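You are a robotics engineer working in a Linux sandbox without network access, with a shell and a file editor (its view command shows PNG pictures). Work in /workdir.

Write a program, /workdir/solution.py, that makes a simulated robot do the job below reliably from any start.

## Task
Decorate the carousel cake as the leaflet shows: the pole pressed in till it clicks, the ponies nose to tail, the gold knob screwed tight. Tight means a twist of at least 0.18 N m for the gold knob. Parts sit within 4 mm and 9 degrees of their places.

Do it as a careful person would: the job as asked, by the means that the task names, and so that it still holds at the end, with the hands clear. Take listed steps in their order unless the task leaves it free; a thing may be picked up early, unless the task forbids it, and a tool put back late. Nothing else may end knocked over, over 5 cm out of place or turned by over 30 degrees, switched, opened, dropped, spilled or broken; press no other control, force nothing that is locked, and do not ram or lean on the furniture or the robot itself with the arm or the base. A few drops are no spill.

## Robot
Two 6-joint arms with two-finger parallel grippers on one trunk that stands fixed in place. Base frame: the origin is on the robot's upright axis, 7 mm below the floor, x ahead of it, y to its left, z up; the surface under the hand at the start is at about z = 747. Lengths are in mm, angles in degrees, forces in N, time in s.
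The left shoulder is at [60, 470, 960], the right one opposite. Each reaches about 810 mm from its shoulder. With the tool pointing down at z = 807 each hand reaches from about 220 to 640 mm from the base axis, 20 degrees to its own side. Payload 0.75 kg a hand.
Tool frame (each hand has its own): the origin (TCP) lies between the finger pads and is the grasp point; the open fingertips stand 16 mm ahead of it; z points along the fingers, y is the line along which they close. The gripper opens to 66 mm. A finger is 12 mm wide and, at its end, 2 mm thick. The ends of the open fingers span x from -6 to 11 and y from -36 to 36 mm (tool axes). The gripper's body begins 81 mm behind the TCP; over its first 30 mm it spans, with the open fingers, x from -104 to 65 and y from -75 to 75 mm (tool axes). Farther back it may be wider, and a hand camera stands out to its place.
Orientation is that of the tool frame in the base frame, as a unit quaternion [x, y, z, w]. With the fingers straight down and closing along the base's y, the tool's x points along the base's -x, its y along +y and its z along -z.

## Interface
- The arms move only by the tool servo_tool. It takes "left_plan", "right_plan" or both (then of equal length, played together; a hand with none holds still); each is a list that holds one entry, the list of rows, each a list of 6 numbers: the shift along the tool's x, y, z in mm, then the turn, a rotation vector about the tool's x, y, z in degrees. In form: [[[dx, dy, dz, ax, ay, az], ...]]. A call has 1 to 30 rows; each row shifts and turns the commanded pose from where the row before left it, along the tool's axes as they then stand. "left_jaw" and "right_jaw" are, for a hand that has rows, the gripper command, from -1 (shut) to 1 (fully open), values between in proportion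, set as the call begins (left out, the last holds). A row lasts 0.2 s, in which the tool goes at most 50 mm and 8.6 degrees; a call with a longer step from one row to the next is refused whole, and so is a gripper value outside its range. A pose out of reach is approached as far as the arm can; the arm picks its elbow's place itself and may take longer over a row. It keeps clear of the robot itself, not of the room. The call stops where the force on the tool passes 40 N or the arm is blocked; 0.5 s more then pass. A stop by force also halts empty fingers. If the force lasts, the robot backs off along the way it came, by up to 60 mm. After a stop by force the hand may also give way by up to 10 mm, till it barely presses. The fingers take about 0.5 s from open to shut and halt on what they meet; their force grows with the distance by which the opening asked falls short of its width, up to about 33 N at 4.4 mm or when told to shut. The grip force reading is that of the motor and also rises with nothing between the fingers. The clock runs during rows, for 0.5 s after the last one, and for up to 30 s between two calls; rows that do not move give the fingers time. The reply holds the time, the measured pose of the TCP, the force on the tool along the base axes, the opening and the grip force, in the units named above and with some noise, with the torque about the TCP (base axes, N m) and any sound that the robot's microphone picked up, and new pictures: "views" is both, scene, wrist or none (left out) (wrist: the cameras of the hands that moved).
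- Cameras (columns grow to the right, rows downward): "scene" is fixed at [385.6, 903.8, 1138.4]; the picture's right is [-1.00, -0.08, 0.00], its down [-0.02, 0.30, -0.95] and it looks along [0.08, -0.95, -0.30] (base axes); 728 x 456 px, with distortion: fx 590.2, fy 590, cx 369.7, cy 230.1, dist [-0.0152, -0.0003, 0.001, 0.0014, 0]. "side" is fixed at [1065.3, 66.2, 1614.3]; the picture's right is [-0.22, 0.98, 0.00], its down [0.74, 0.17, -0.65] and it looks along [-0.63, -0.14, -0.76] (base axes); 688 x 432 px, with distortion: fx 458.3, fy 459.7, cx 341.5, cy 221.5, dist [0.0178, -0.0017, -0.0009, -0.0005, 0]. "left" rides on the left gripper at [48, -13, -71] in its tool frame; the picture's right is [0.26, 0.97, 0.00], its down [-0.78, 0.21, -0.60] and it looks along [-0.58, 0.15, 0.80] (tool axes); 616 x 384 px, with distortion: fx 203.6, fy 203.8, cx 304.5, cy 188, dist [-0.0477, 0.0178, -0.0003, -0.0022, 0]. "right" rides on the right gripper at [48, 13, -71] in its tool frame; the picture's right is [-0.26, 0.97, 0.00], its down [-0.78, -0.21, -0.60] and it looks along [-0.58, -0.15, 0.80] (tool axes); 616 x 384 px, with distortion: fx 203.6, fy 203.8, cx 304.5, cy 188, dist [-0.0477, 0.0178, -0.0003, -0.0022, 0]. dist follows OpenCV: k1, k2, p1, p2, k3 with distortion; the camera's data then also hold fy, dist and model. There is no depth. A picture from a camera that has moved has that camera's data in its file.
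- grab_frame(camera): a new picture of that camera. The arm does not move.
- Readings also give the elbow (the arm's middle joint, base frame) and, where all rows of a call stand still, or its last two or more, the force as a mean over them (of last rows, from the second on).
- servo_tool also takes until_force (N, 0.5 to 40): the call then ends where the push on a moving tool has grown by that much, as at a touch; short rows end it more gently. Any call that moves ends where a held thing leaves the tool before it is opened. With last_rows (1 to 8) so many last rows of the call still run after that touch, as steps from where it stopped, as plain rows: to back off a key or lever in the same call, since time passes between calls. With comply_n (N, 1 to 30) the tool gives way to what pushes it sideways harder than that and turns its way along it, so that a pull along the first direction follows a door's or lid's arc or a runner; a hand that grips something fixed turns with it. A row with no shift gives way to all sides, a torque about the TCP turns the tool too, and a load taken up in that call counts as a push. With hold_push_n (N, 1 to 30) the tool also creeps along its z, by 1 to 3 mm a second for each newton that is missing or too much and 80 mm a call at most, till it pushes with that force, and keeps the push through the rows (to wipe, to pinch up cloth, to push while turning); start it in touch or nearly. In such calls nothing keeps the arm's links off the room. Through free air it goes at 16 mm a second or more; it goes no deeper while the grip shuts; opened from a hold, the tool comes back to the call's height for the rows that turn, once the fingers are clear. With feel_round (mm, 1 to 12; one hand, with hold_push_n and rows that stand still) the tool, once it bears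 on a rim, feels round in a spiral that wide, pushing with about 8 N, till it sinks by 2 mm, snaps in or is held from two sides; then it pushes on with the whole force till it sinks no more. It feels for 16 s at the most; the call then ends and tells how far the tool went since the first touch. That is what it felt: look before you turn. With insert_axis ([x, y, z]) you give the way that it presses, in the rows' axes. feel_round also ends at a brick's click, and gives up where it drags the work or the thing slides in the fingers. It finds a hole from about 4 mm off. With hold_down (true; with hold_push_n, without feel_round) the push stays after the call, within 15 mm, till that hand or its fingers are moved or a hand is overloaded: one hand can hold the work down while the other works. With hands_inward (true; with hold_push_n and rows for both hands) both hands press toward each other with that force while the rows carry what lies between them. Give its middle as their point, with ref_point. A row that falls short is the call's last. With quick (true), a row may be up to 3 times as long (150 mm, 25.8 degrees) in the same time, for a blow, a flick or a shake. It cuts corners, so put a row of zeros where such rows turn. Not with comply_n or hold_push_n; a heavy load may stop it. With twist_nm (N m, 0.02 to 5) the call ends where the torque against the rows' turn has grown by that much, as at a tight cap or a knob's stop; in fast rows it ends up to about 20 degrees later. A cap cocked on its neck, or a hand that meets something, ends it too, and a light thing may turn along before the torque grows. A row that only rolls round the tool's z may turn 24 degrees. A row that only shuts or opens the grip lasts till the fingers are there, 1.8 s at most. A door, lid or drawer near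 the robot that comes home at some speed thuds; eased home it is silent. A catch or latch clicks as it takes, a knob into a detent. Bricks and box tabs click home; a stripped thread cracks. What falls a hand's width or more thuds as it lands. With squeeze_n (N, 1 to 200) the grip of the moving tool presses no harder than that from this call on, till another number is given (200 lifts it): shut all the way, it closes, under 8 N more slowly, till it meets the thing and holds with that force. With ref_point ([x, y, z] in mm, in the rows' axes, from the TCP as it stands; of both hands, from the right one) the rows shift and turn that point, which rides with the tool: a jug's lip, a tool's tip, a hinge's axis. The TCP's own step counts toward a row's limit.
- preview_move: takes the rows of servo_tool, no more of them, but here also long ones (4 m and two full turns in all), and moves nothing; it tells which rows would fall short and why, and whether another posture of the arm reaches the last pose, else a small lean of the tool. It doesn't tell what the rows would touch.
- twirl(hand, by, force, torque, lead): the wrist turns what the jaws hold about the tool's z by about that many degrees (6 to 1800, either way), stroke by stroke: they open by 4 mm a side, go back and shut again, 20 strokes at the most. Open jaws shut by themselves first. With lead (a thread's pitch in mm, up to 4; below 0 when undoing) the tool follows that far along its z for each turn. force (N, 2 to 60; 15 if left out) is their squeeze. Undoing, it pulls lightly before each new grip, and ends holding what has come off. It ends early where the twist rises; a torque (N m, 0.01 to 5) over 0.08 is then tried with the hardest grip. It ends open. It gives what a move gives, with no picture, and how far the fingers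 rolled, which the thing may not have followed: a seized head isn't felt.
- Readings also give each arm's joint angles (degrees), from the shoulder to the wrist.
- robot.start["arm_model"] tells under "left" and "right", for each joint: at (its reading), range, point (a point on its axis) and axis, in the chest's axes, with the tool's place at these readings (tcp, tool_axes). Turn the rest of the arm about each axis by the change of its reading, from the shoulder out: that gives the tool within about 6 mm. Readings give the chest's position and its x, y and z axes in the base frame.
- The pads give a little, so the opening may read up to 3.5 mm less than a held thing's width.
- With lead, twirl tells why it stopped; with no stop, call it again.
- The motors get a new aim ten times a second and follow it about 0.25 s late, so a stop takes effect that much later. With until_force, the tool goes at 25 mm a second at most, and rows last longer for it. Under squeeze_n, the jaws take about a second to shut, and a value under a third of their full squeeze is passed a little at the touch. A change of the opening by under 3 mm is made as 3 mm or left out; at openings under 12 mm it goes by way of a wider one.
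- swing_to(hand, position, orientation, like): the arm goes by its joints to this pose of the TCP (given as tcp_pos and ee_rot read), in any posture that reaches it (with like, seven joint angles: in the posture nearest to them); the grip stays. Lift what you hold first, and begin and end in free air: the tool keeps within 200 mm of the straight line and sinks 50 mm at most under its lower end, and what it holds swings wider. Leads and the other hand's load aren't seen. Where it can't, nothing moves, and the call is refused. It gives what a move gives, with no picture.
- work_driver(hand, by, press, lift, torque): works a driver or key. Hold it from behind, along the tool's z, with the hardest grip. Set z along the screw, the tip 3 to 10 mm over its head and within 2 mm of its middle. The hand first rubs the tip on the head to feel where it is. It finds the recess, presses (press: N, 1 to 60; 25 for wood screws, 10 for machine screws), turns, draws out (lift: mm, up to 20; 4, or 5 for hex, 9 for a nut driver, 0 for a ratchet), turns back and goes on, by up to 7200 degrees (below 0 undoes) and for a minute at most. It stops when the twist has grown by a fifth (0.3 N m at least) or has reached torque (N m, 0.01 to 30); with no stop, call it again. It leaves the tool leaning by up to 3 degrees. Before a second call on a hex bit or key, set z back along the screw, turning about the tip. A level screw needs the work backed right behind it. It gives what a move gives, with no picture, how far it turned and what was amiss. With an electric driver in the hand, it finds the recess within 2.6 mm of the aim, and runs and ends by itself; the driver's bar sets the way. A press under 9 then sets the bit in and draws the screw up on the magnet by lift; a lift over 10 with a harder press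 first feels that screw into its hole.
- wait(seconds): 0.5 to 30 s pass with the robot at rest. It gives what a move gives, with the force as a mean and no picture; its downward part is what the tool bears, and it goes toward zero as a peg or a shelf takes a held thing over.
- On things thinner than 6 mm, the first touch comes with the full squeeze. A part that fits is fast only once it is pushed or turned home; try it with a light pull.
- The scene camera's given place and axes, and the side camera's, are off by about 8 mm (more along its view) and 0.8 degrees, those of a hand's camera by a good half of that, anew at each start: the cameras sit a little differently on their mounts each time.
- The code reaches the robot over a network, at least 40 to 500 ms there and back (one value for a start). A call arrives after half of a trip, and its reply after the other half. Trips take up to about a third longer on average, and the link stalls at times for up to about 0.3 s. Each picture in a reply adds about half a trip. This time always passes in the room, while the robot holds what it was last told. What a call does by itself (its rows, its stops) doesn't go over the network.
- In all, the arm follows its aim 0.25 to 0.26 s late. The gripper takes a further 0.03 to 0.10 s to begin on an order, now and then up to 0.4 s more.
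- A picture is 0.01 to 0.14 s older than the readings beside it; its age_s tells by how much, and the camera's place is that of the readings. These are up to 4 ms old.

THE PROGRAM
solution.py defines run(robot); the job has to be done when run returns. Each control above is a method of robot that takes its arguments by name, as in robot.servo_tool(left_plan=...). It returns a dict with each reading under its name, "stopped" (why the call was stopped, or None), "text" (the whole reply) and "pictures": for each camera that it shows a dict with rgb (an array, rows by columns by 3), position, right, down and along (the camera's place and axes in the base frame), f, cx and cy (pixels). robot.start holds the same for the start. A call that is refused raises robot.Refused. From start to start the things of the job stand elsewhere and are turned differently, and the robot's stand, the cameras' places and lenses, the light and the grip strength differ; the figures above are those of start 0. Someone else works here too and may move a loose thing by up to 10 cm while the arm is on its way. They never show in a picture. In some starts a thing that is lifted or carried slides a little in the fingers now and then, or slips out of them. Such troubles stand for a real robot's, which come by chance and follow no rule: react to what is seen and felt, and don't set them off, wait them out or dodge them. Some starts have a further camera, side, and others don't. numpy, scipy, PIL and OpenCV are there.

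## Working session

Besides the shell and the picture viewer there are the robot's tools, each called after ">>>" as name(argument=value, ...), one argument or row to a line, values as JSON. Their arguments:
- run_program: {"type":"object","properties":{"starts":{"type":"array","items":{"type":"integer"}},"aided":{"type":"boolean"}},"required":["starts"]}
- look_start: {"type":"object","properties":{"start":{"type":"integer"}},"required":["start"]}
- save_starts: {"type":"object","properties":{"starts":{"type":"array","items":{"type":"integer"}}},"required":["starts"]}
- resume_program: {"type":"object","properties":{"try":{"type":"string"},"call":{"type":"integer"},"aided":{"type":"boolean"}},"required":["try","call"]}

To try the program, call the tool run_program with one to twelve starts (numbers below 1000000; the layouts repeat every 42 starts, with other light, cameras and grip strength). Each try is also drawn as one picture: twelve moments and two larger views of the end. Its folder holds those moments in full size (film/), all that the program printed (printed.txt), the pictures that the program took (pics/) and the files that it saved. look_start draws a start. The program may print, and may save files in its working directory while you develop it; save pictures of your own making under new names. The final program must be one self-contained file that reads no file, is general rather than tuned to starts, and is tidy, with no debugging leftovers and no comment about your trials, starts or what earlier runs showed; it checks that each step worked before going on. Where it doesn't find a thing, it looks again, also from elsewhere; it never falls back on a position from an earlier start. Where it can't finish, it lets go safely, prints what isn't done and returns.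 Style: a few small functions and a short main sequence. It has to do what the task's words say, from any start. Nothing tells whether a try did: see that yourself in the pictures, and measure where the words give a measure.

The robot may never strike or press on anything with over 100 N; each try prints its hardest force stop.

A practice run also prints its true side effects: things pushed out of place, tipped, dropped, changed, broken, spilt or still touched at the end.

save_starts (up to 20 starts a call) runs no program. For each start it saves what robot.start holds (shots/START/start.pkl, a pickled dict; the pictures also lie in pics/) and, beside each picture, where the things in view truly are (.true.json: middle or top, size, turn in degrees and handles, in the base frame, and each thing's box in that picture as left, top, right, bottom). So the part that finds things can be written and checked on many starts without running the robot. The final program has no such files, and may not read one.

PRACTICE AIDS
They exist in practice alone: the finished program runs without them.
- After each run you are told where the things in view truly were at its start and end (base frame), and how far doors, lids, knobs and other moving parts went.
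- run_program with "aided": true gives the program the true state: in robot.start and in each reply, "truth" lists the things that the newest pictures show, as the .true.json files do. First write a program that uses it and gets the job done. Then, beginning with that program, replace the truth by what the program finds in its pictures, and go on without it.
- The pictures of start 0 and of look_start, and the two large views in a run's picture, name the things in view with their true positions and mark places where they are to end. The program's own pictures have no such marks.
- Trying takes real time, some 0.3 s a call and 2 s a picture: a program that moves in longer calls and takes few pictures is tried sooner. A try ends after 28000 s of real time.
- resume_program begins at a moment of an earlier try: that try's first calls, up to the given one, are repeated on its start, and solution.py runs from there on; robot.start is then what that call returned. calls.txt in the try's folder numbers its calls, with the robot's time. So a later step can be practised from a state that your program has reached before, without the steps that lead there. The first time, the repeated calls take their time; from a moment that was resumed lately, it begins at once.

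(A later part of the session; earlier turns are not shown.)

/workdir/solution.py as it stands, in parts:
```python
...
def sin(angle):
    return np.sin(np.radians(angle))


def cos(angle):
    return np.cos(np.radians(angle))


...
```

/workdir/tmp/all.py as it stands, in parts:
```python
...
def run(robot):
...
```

View /workdir/tmp/e1.png

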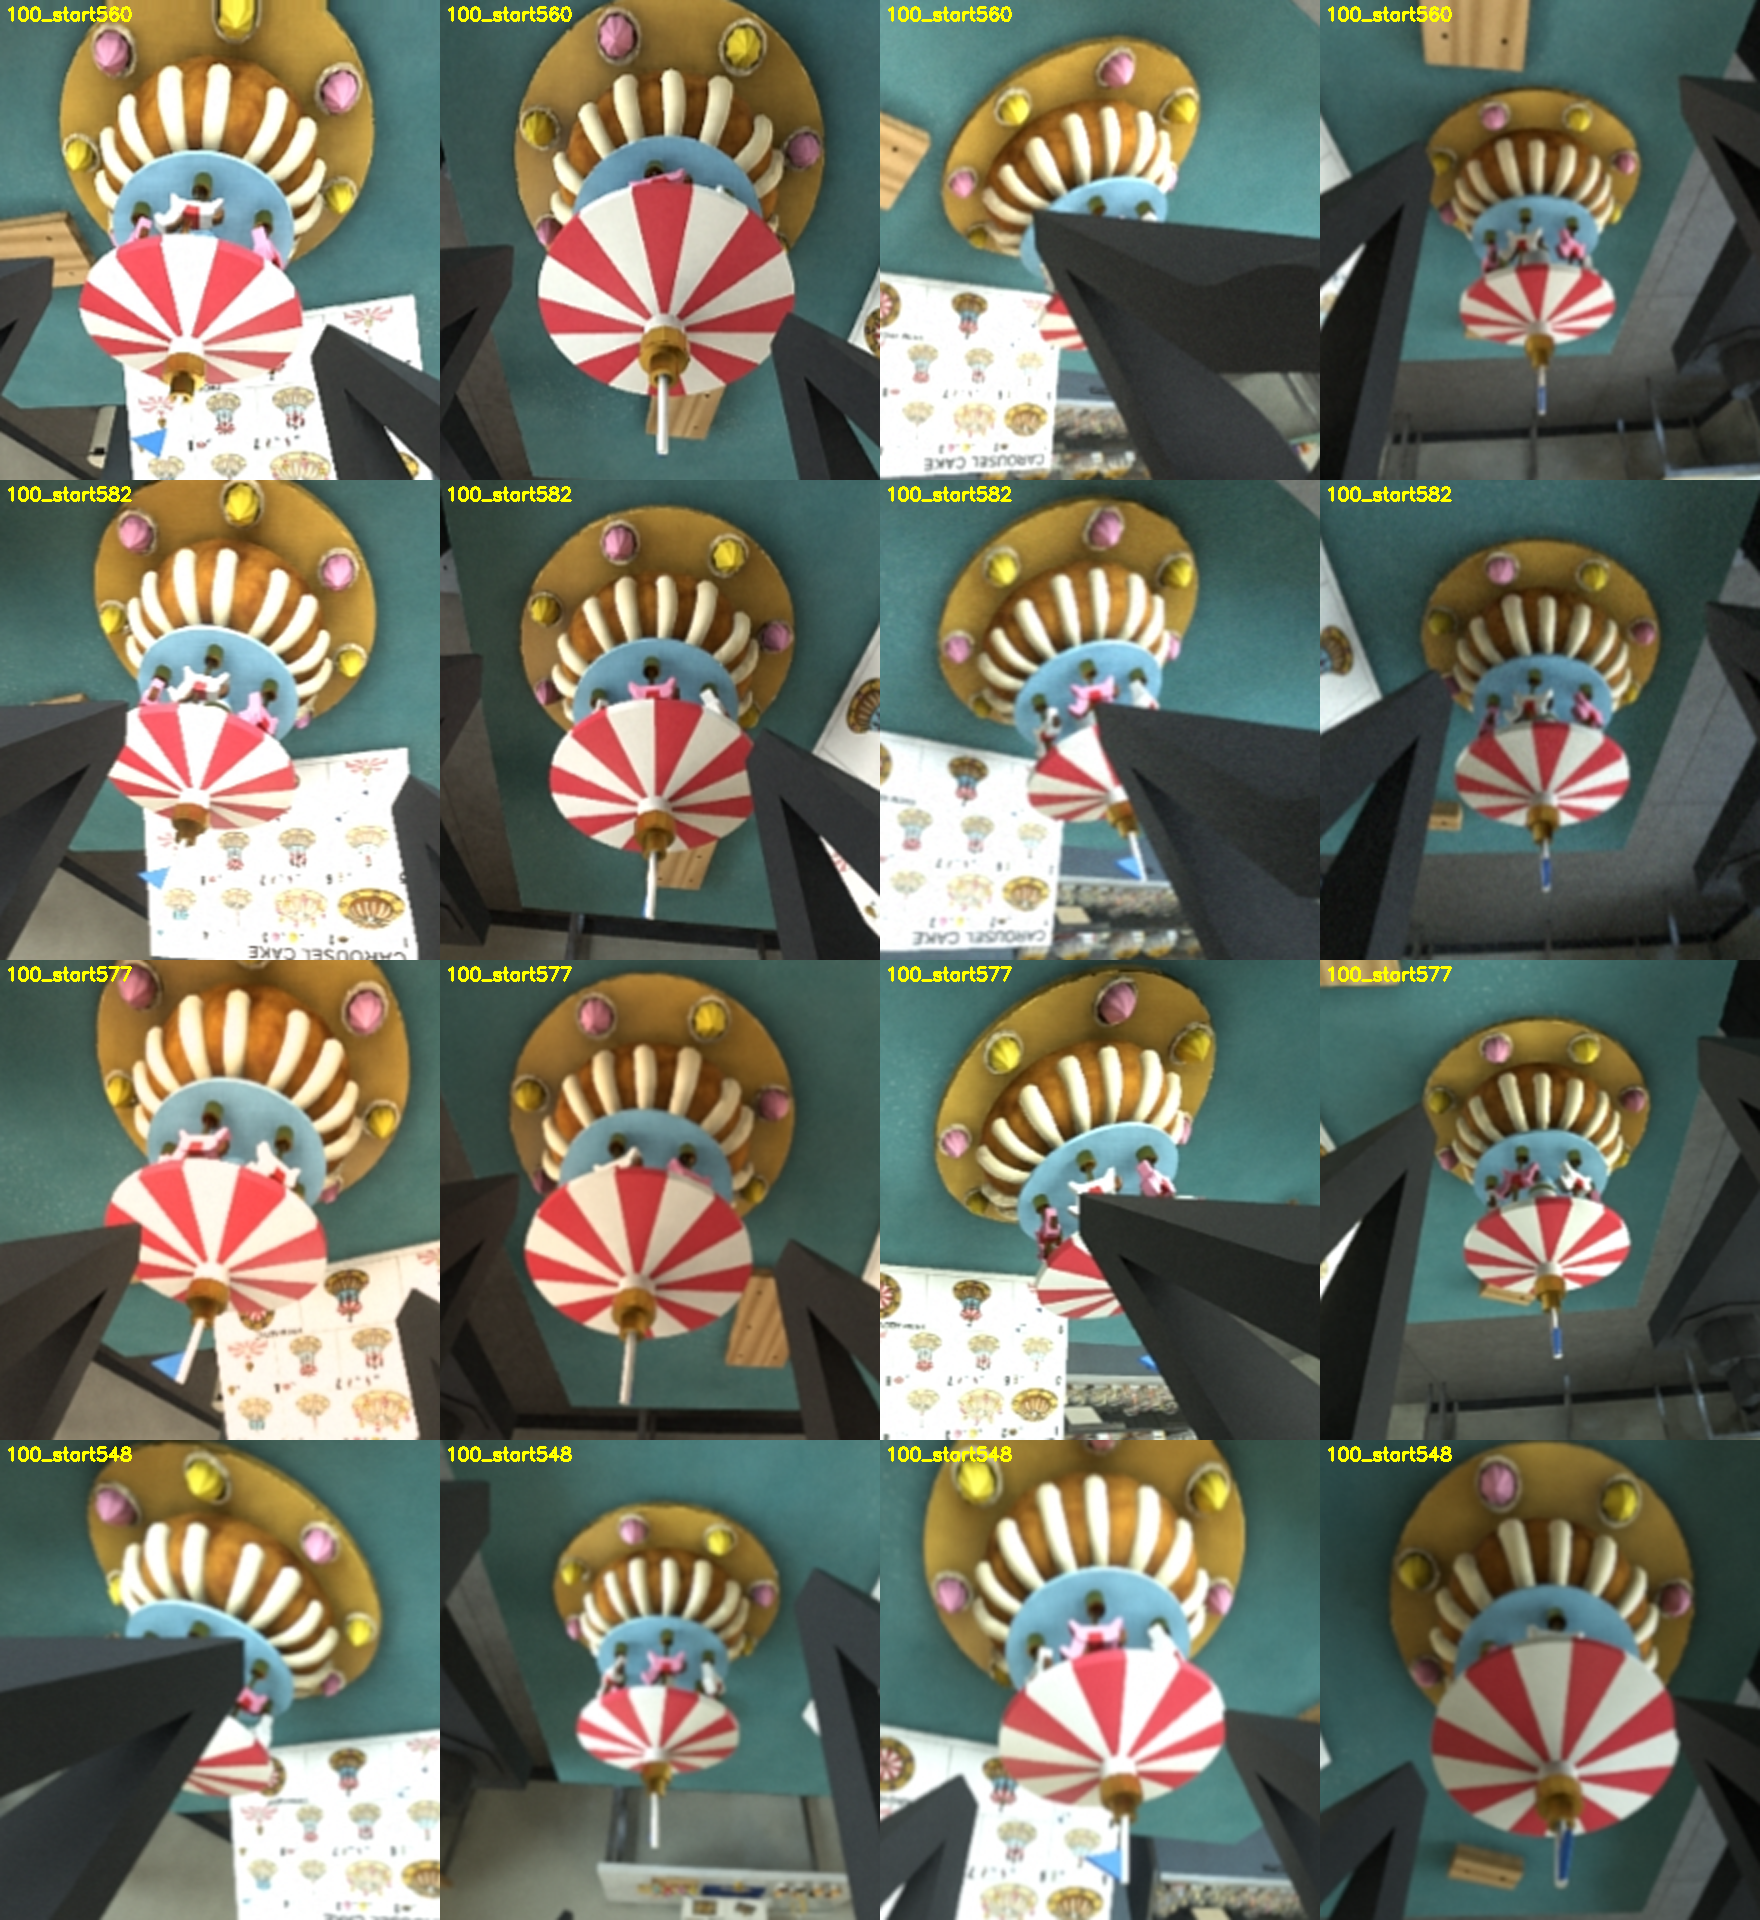

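View /workdir/tmp/e2.png

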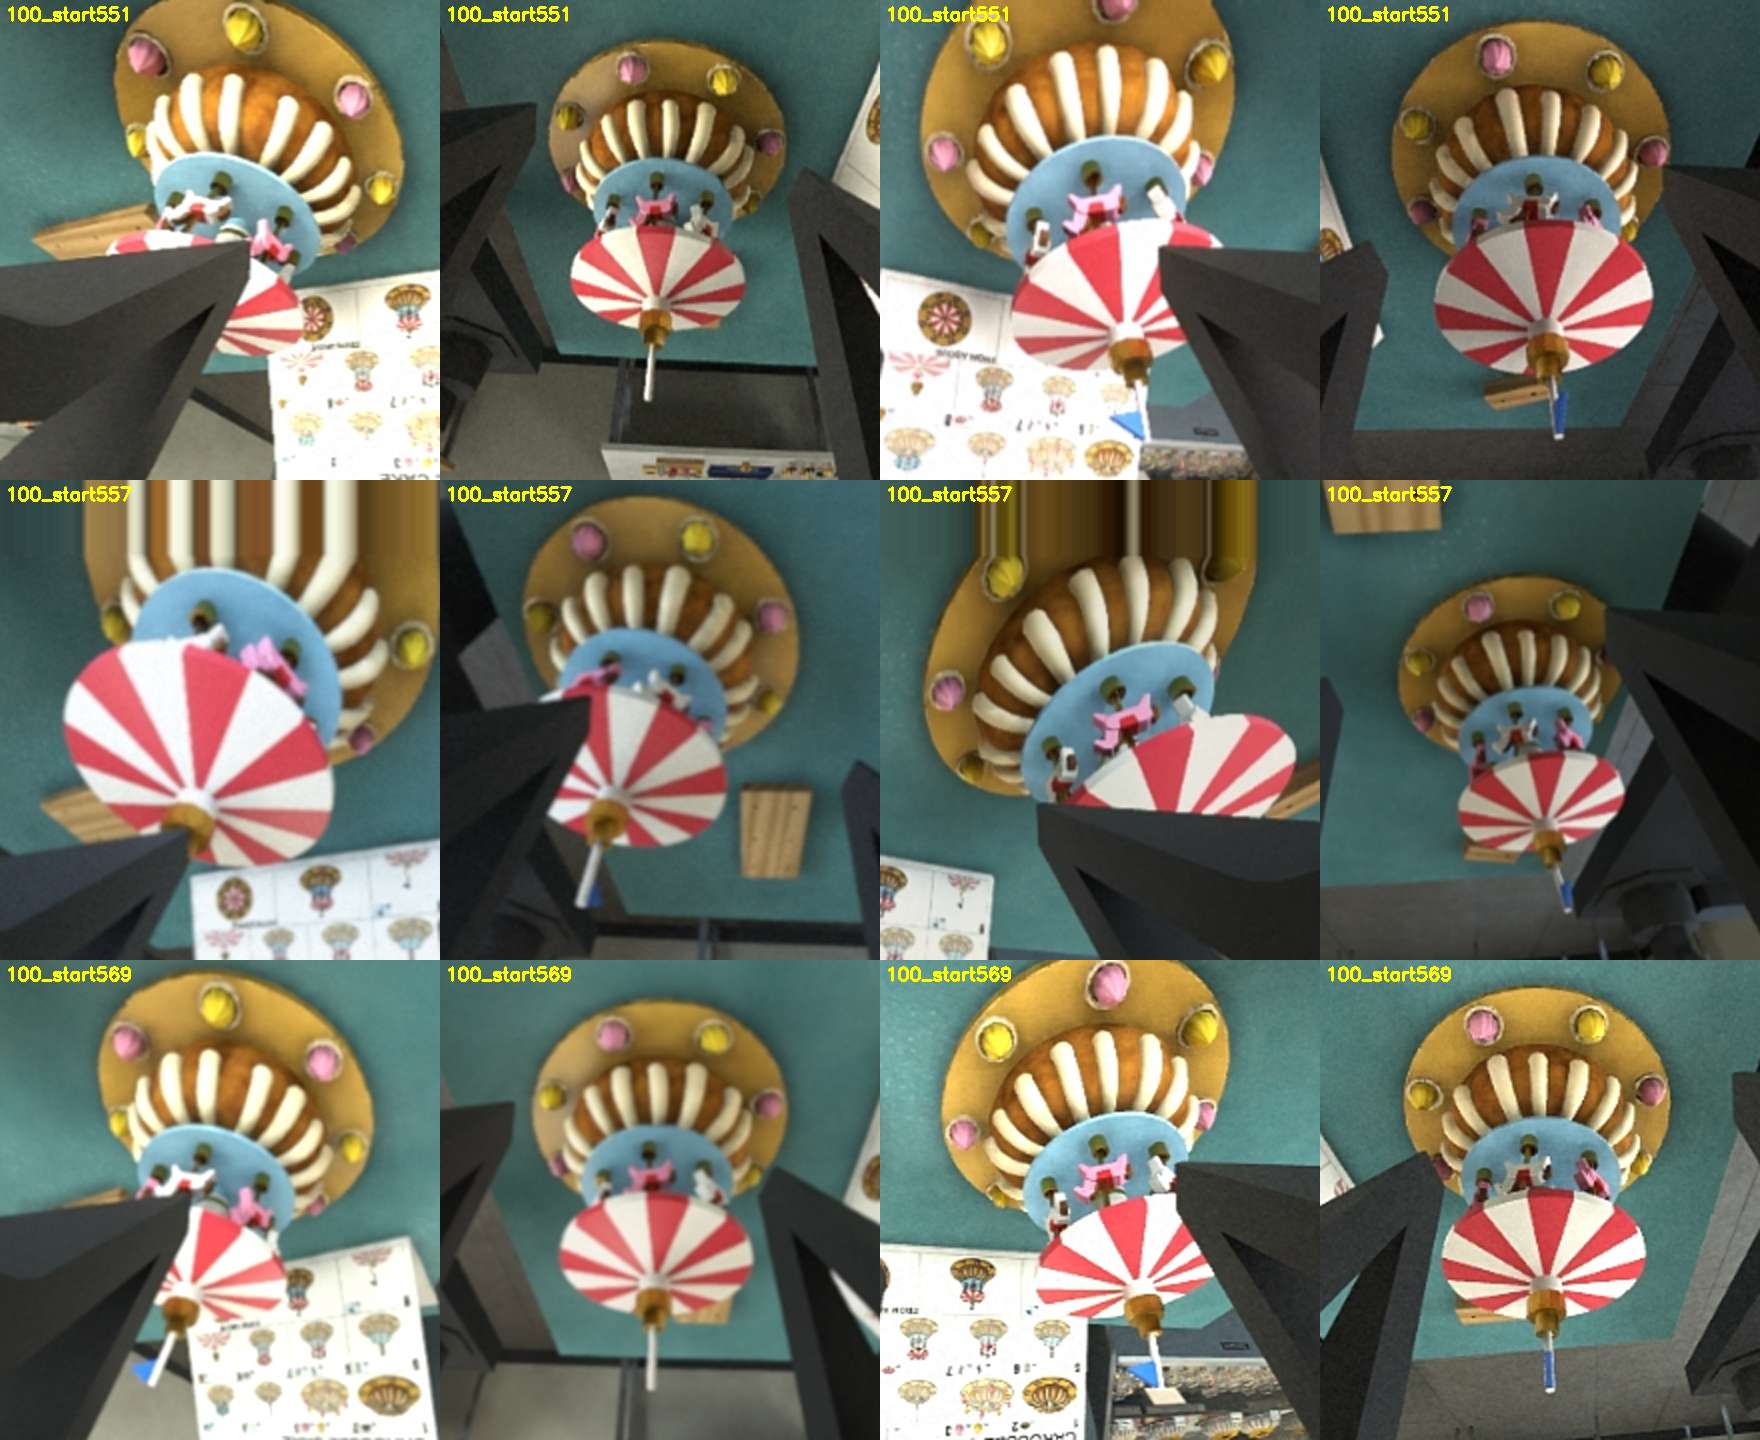

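View /workdir/tmp/e3.png

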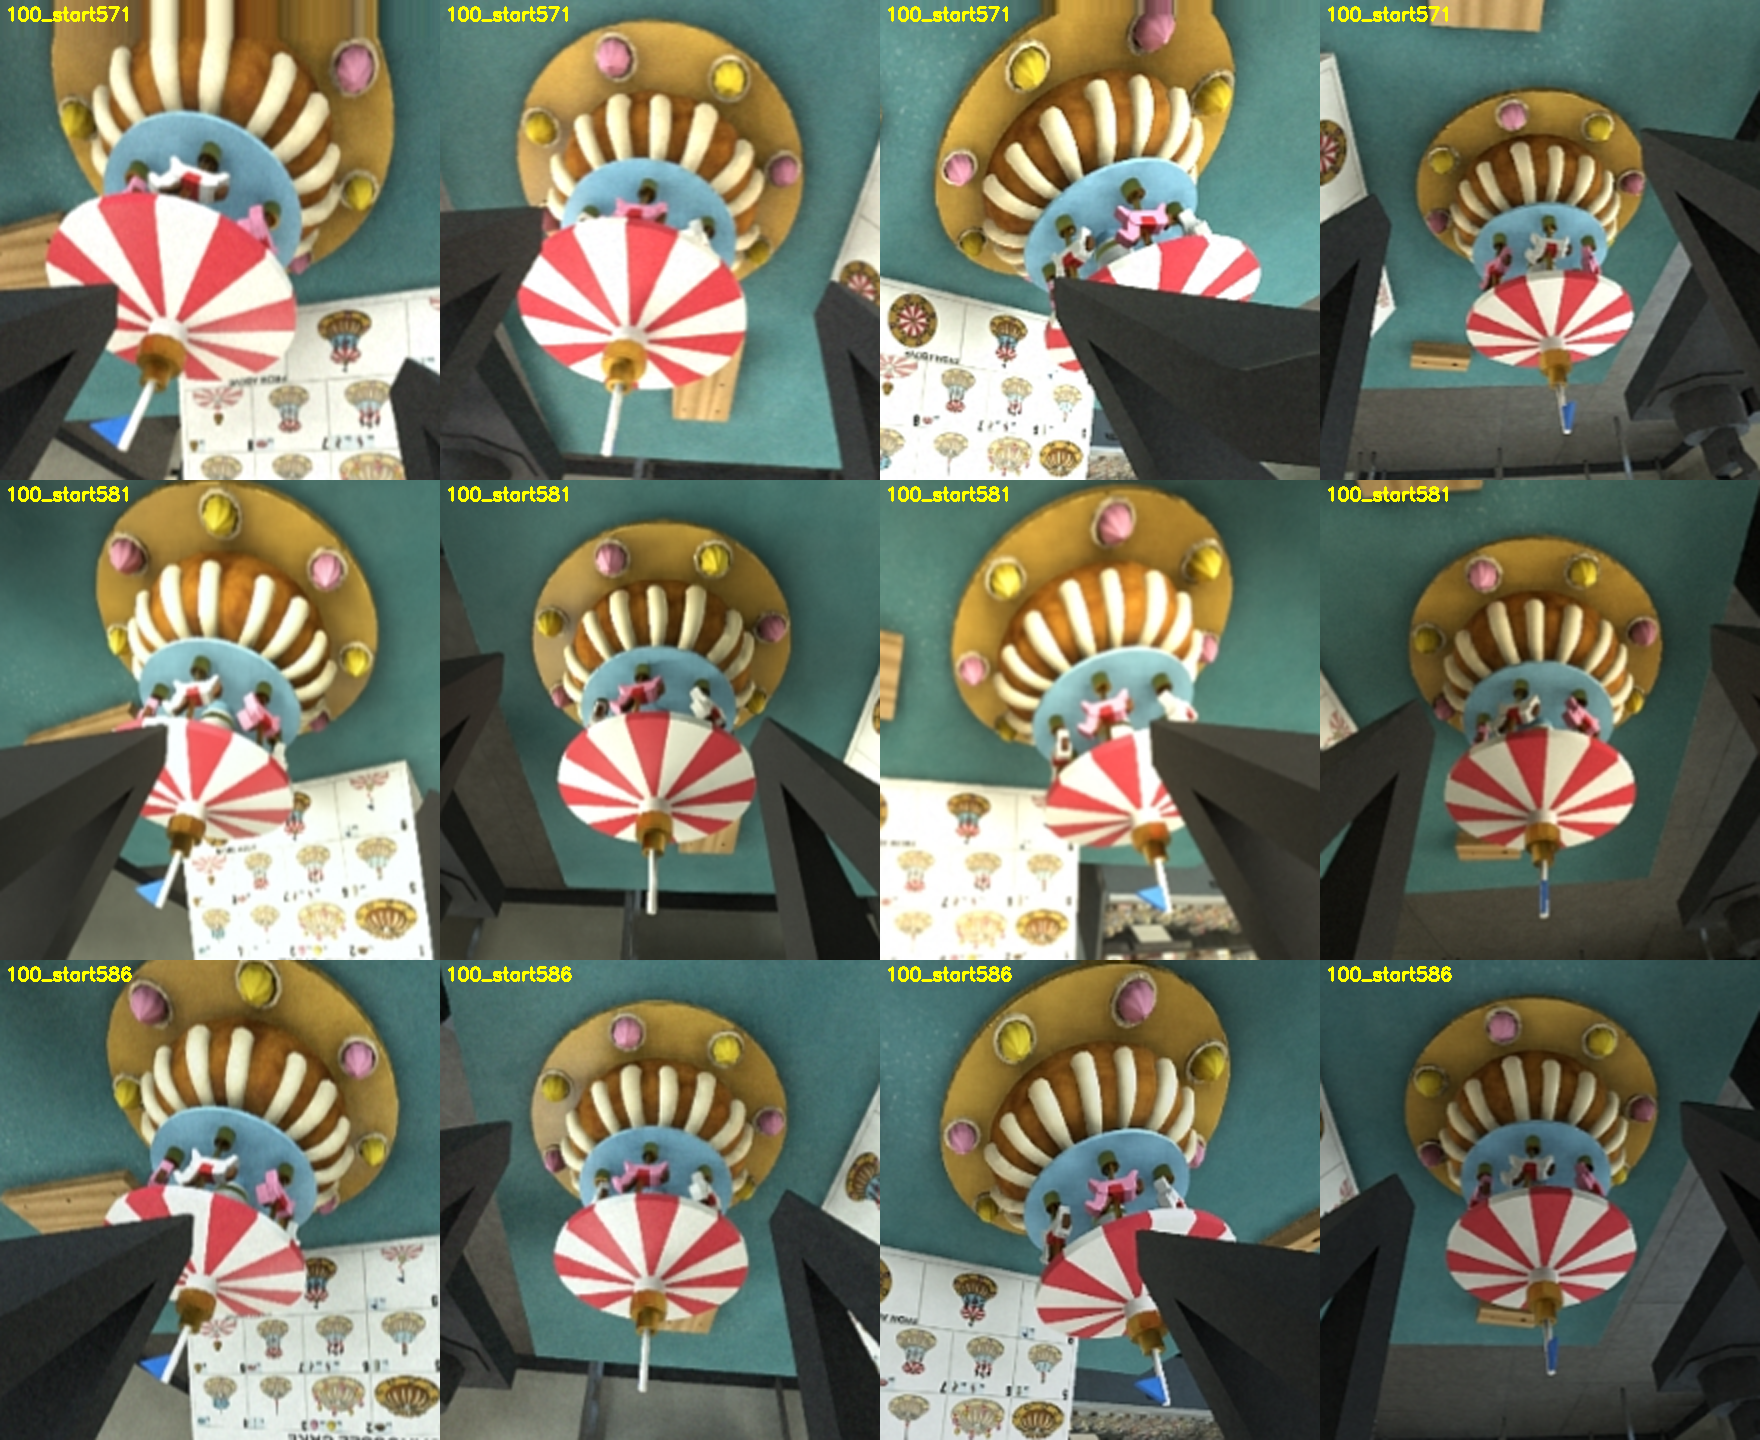

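```bash
cd /workdir && python - <<'EOF'
import numpy as np
D={548:((473,-195),(457,-165),-97,-156,[-7,178,-122,-66,115,53],-98,[(339,-198),(398,-272),(491,-283),(564,-224),(424,-47)]),
551:((474,-122),(446,-99),-97,-86,[4,-174,-115,-55,128,67],-97,[(328,-131),(385,-205),(477,-217),(553,-160),(415,20)]),
557:((420,7),(381,7),-89,-70,[18,-160,-97,-42,141,79],-87,[(268,-42),(336,-107),(430,-105),(267,51),(493,57)]),
560:((520,45),(480,51),-94,-80,[11,-169,-108,69,127,-50],None,[(519,-66),(370,105),(596,91),(590,-4),(440,167),(533,161)]),
569:((498,-91),(483,-61),-91,99,[11,-172,-109,-52,130,68],-90,[(528,-175),(596,-110),(437,53),(370,-14),(597,-15)]),
571:((447,-29),(422,3),-100,145,[-6,178,-123,-65,111,53],-99,[(542,31),(487,108),(449,-116),(356,-100),(394,123)]),
577:((494,7),(450,13),-91,173,[-39,146,-154,-100,88,20],-88,[(335,-32),(401,-99),(564,59),(562,-36),(494,-101)]),
581:((519,-57),(478,-43),-89,46,[17,-163,-104,-46,134,73],-92,[(591,6),(432,-157),(365,-91),(593,-89),(430,70)]),
582:((517,-47),(487,-20),-96,-85,[6,-173,-114,-52,126,67],None,[(522,-138),(545,88),(604,16),(595,-79),(369,-55),(428,-128)]),
586:((492,-72),(462,-49),-98,-145,[3,-176,-111,-53,125,65],-95,[(582,-19),(568,-112),(433,70),(399,-155),(343,-80)])}
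w=lambda a,p:(a+p/2)%p-p/2
for s,(a,b,cy,dy,P,fy,M) in D.items():
    R=np.array(b)+122.4*np.c_[np.cos(np.radians(cy+22.5+45*np.arange(8))),np.sin(np.radians(cy+22.5+45*np.arange(8)))]
    print(s,'cake moved %.0f'%np.linalg.norm(np.subtract(a,b)),'pony yaw',[int(w(p-dy-90,60)) for p in P],'flag',None if fy is None else fy-cy,'meringue max %.1f'%max(np.linalg.norm(R-m,axis=1).min() for m in M))
EOF
cmp solution.py final_100.py && echo same; cat runs/100_start548/printed.txt; python - <<'EOF'
L=[l.split() for l in open('/workdir/runs/100_start548/calls.txt')]
s=''.join('g' if l[-1]=='grab_frame' else '.' for l in L)
import re
for m in re.finditer(r'(\.{1,3}g){18,}',s): print('look round',m.start(),L[m.start()][1],'pics before',s[:m.start()].count('g'))
EOF
ls runs/100_start548/pics/*.png | wc -l
```

```text
548 cake moved 34 pony yaw [-1, 4, 4, 0, 1, -1] flag -1 meringue max 1.4
551 cake moved 36 pony yaw [0, 2, 1, 1, 4, 3] flag 0 meringue max 2.0
557 cake moved 39 pony yaw [-2, 0, 3, -2, 1, -1] flag 2 meringue max 1.2
560 cake moved 40 pony yaw [1, 1, 2, -1, -3, 0] flag None meringue max 1.7
569 cake moved 34 pony yaw [2, -1, 2, -1, 1, -1] flag 1 meringue max 2.0
571 cake moved 41 pony yaw [-1, 3, 2, 0, -4, -2] flag 1 meringue max 1.9
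577 cake moved 44 pony yaw [-2, 3, 3, -3, 5, -3] flag 3 meringue max 1.1
581 cake moved 43 pony yaw [1, 1, 0, -2, -2, -3] flag -3 meringue max 1.6
582 cake moved 40 pony yaw [1, 2, 1, 3, 1, 2] flag None meringue max 1.3
586 cake moved 38 pony yaw [-2, -1, 4, 2, 0, 0] flag 3 meringue max 1.7
same
Looking again: the pink meringue is not where it should be.
Looking again: the left arm stopped in row 2 (left hand): the force on the tool passed its limit at 40 N (the readings are from after the stop); the commanded pose is now the measured one.
The cake is decorated.
look round 0 1.5 pics before 0
look round 83 166.2 pics before 27
look round 218 405.2 pics before 63
look round 277 527.1 pics before 86
look round 385 714.4 pics before 116
look round 457 846.0 pics before 140
look round 741 1308.8 pics before 198
look round 1072 1870.9 pics before 286
look round 1127 1974.7 pics before 309
335
```

```bash
cd /workdir && python - <<'EOF'
import re,glob,cv2,numpy as np
I=[]
def rounds(run):
    L=[l.split() for l in open(f'runs/{run}/calls.txt')]
    s=''.join('g' if l[-1]=='grab_frame' else '.' for l in L)
    R=[(m.start(),s[:m.start()].count('g')) for m in re.finditer(r'(\.{1,3}g){18,}',s)]
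    print(run,[(a,b,s[max(a-30,0):a]) for a,b in R]);return R
def add(run,a,b):
    P=sorted(glob.glob(f'runs/{run}/pics/*.png'),key=lambda f:int(f.split('/')[-1].split('_')[0]))
    P=[p for p in P if not p.split('/')[-1].startswith('000')]
    for f in P[a:b]:
        im=cv2.resize(cv2.imread(f)[::-1,::-1],(444,276),interpolation=cv2.INTER_AREA);cv2.putText(im,run[-3:]+' '+f.split('/')[-1][:-4],(5,16),0,.55,(0,255,255),2);I.append(im)
rounds('100_start548');add('100_start548',283,287);add('100_start548',306,310)
for a,b in rounds('100_start560')[1:]: add('100_start560',b-1,b+1)
while len(I)%4: I.append(0*I[0])
cv2.imwrite('tmp/a.png',np.vstack([np.hstack(I[i:i+4]) for i in range(0,len(I),4)]))
EOF
sed -n 1040,1076p runs/100_start548/calls.txt | tr '\n' ';'
```

```text
100_start548 [(0, 0, ''), (83, 27, 'g.g.....g..g.......g.g........'), (218, 63, '.g..........g.g..........g..g.'), (277, 86, '.g.g.g.g.g.g.g.g.......g.g....'), (385, 116, 'g........g.g...........g...g..'), (457, 140, '.g.g..g.....g..g..............'), (741, 198, '......g..g.g...........g.g....'), (1072, 286, '......g..g..g....g.g...g.g....'), (1127, 309, '.g.g..g.g.g.g.g.g.g.g.g.g.g...')]
100_start560 [(0, 0, ''), (69, 25, '.g.g..g...........g.g..g..g...'), (159, 52, 'g........g.g............g..g..'), (408, 106, '...g...........g..g......g..g.'), (564, 144, '.g.......g..g.......g....g....'), (724, 180, '...............g....g.........'), (1018, 248, '........g..g.g.......g.g......'), (1389, 350, 'g.g..g.g.....gg.....g..g.g....')]
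1040 1829.0 s servo_tool;1041 1829.8 s servo_tool;1042 1830.8 s servo_tool;1043 1832.5 s servo_tool;1044 1833.5 s servo_tool;1045 1834.4 s servo_tool;1046 1835.2 s servo_tool;1047 1836.1 s servo_tool;1048 1836.9 s servo_tool;1049 1837.1 s grab_frame;1050 1838.5 s servo_tool;1051 1840.1 s servo_tool;1052 1840.3 s grab_frame;1053 1846.6 s servo_tool;1054 1851.5 s servo_tool;1055 1851.7 s grab_frame;1056 1853.1 s servo_tool;1057 1854.2 s servo_tool;1058 1855.0 s servo_tool;1059 1856.1 s servo_tool;1060 1856.3 s grab_frame;1061 1859.1 s servo_tool;1062 1859.2 s grab_frame;1063 1860.4 s servo_tool;1064 1861.5 s servo_tool;1065 1863.2 s servo_tool;1066 1863.3 s grab_frame;1067 1865.8 s servo_tool;1068 1865.9 s grab_frame;1069 1867.3 s servo_tool;1070 1868.4 s servo_tool;1071 1869.2 s servo_tool;1072 1870.1 s servo_tool;1073 1870.9 s servo_tool;1074 1871.8 s servo_tool;1075 1872.8 s servo_tool;1076 1873.0 s grab_frame;
```

View /workdir/tmp/a.png

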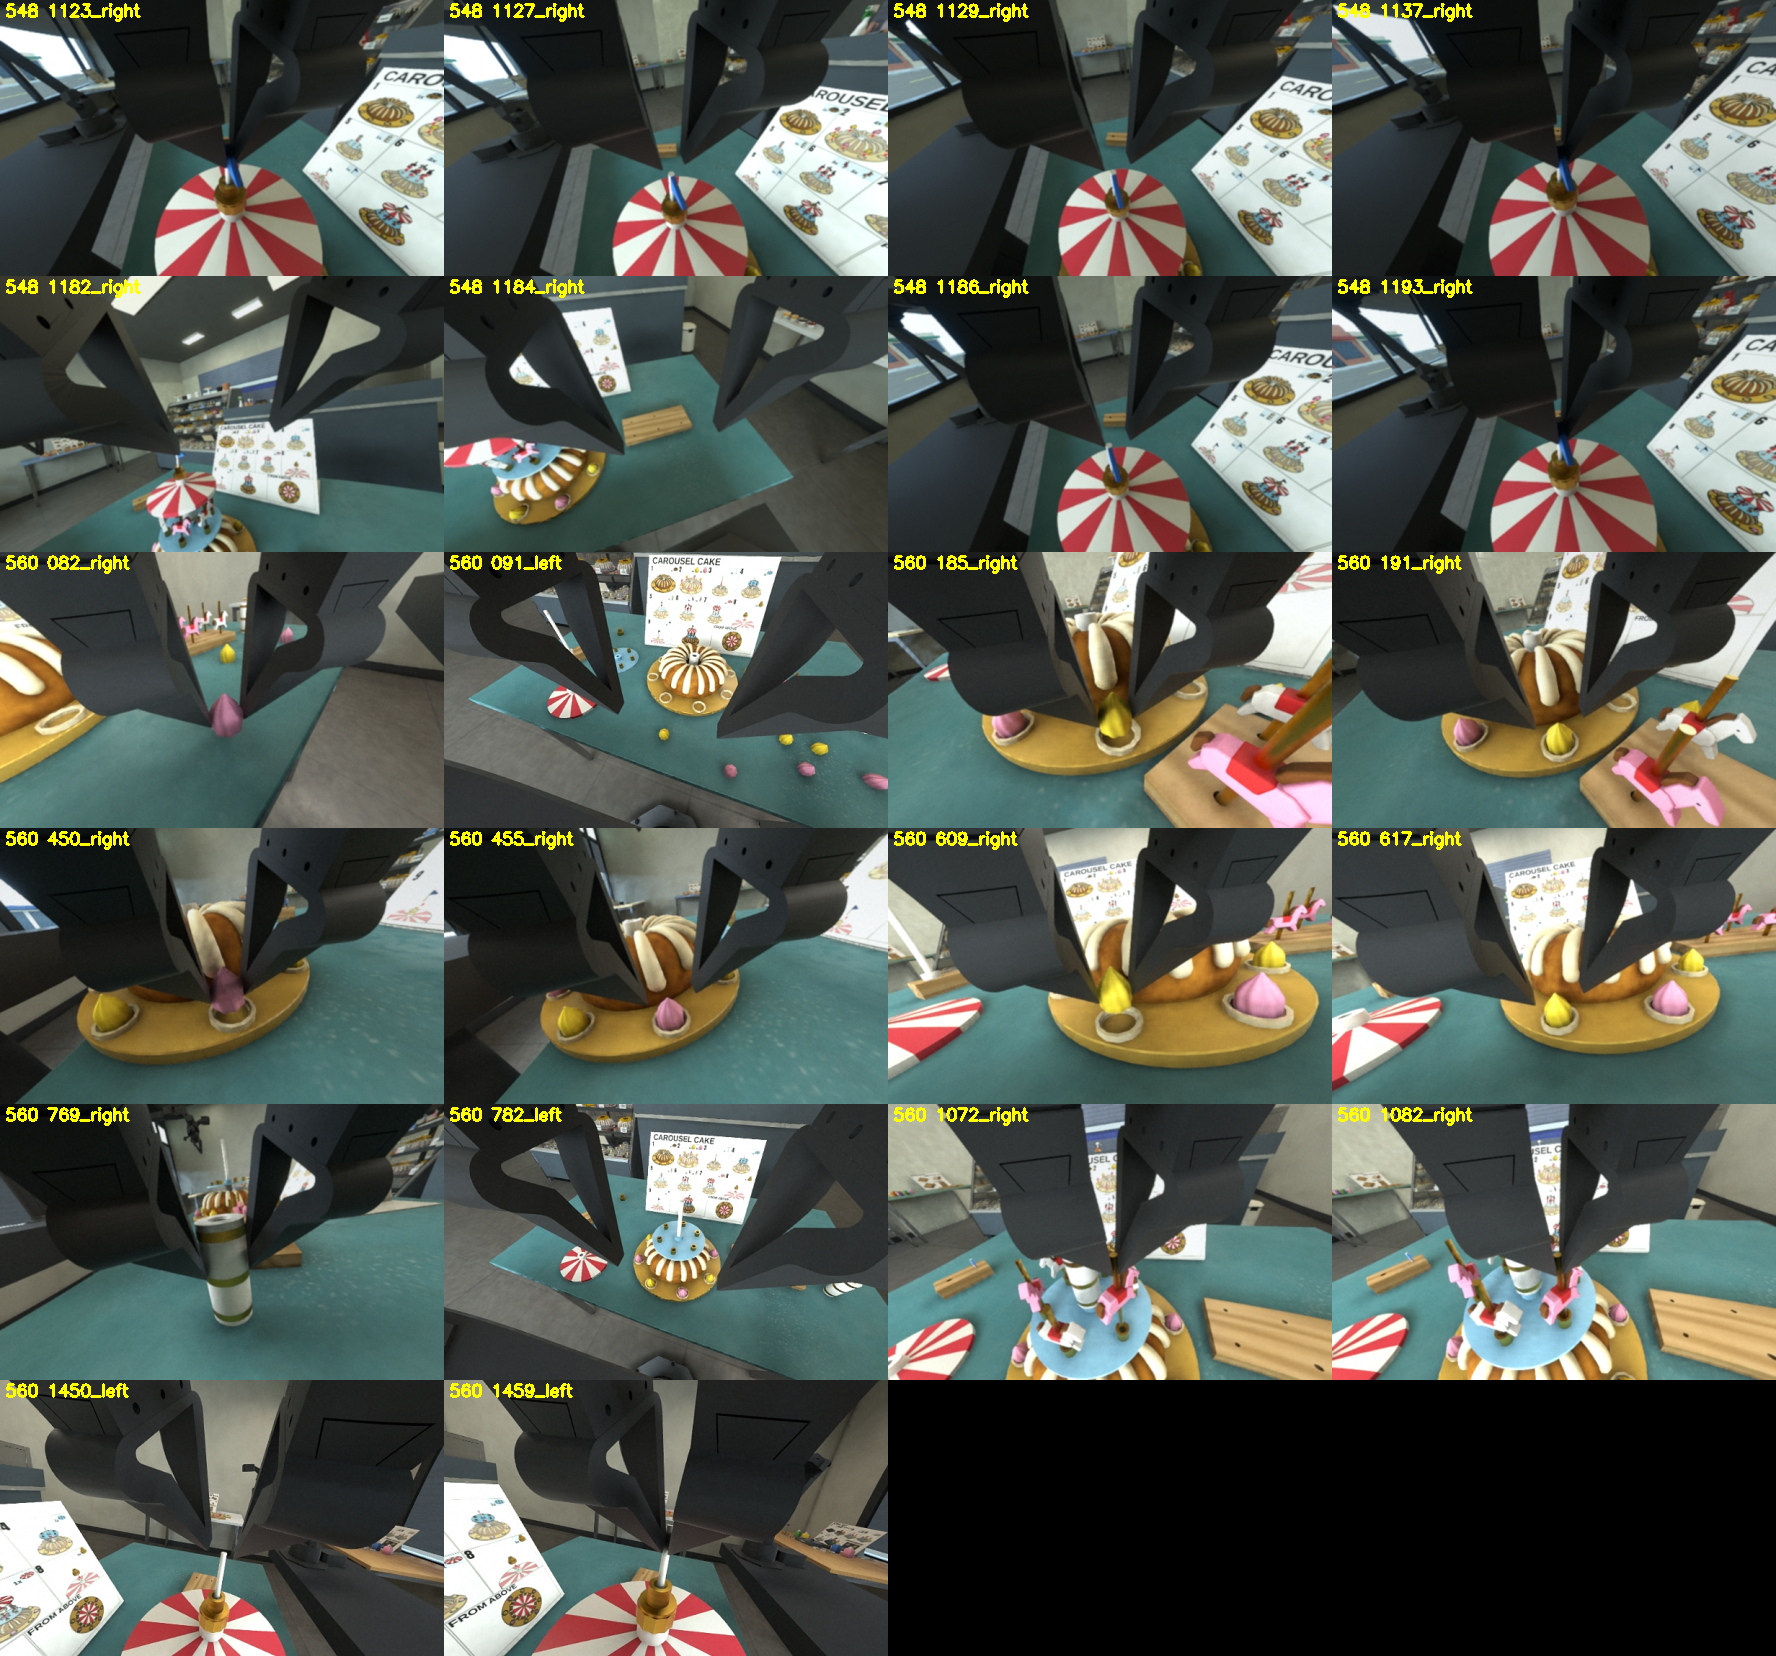

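```bash
cd /workdir && python - <<'EOF'
import re,glob,cv2,numpy as np
I=[]
def add(run,a,b):
    P=sorted(glob.glob(f'runs/{run}/pics/*.png'),key=lambda f:int(f.split('/')[-1].split('_')[0]))
    P=[p for p in P if not p.split('/')[-1].startswith('000')]
    for f in P[a:b]:
        im=cv2.resize(cv2.imread(f)[::-1,::-1],(444,276),interpolation=cv2.INTER_AREA);cv2.putText(im,run[-3:]+' '+f.split('/')[-1][:-4],(5,16),0,.55,(0,255,255),2);I.append(im)
add('100_start548',137,141);add('100_start548',159,163);add('100_start560',177,181)
cv2.imwrite('tmp/a.png',np.vstack([np.hstack(I[i:i+4]) for i in range(0,len(I),4)]))
EOF
cmp solution.py final_100.py && echo same
```

```text
same
```

View /workdir/tmp/a.png

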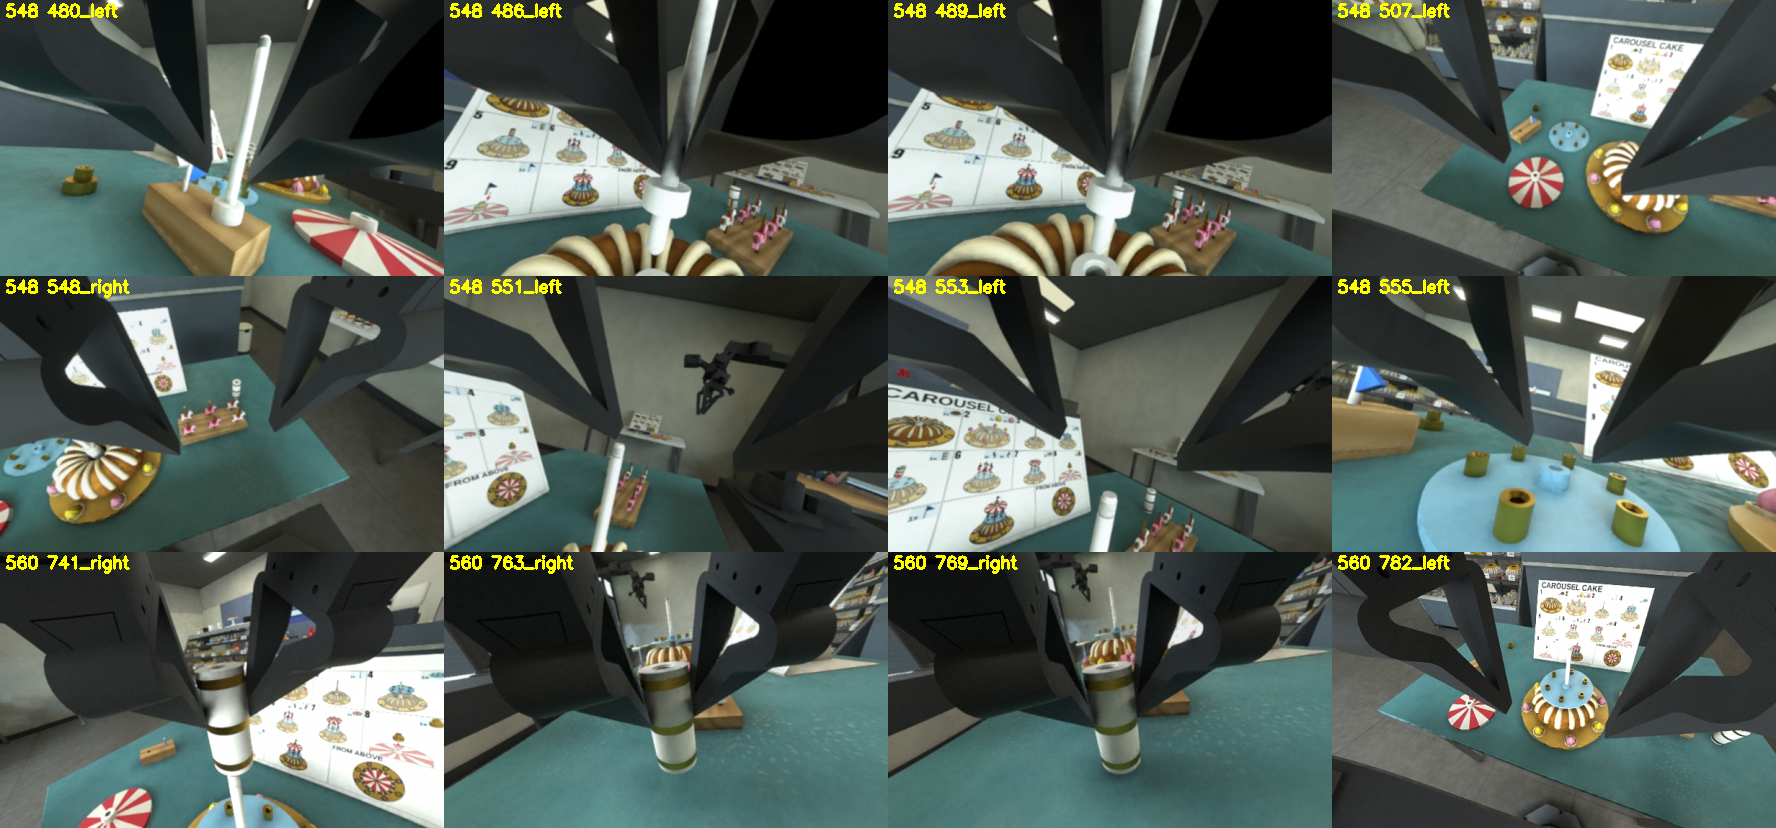

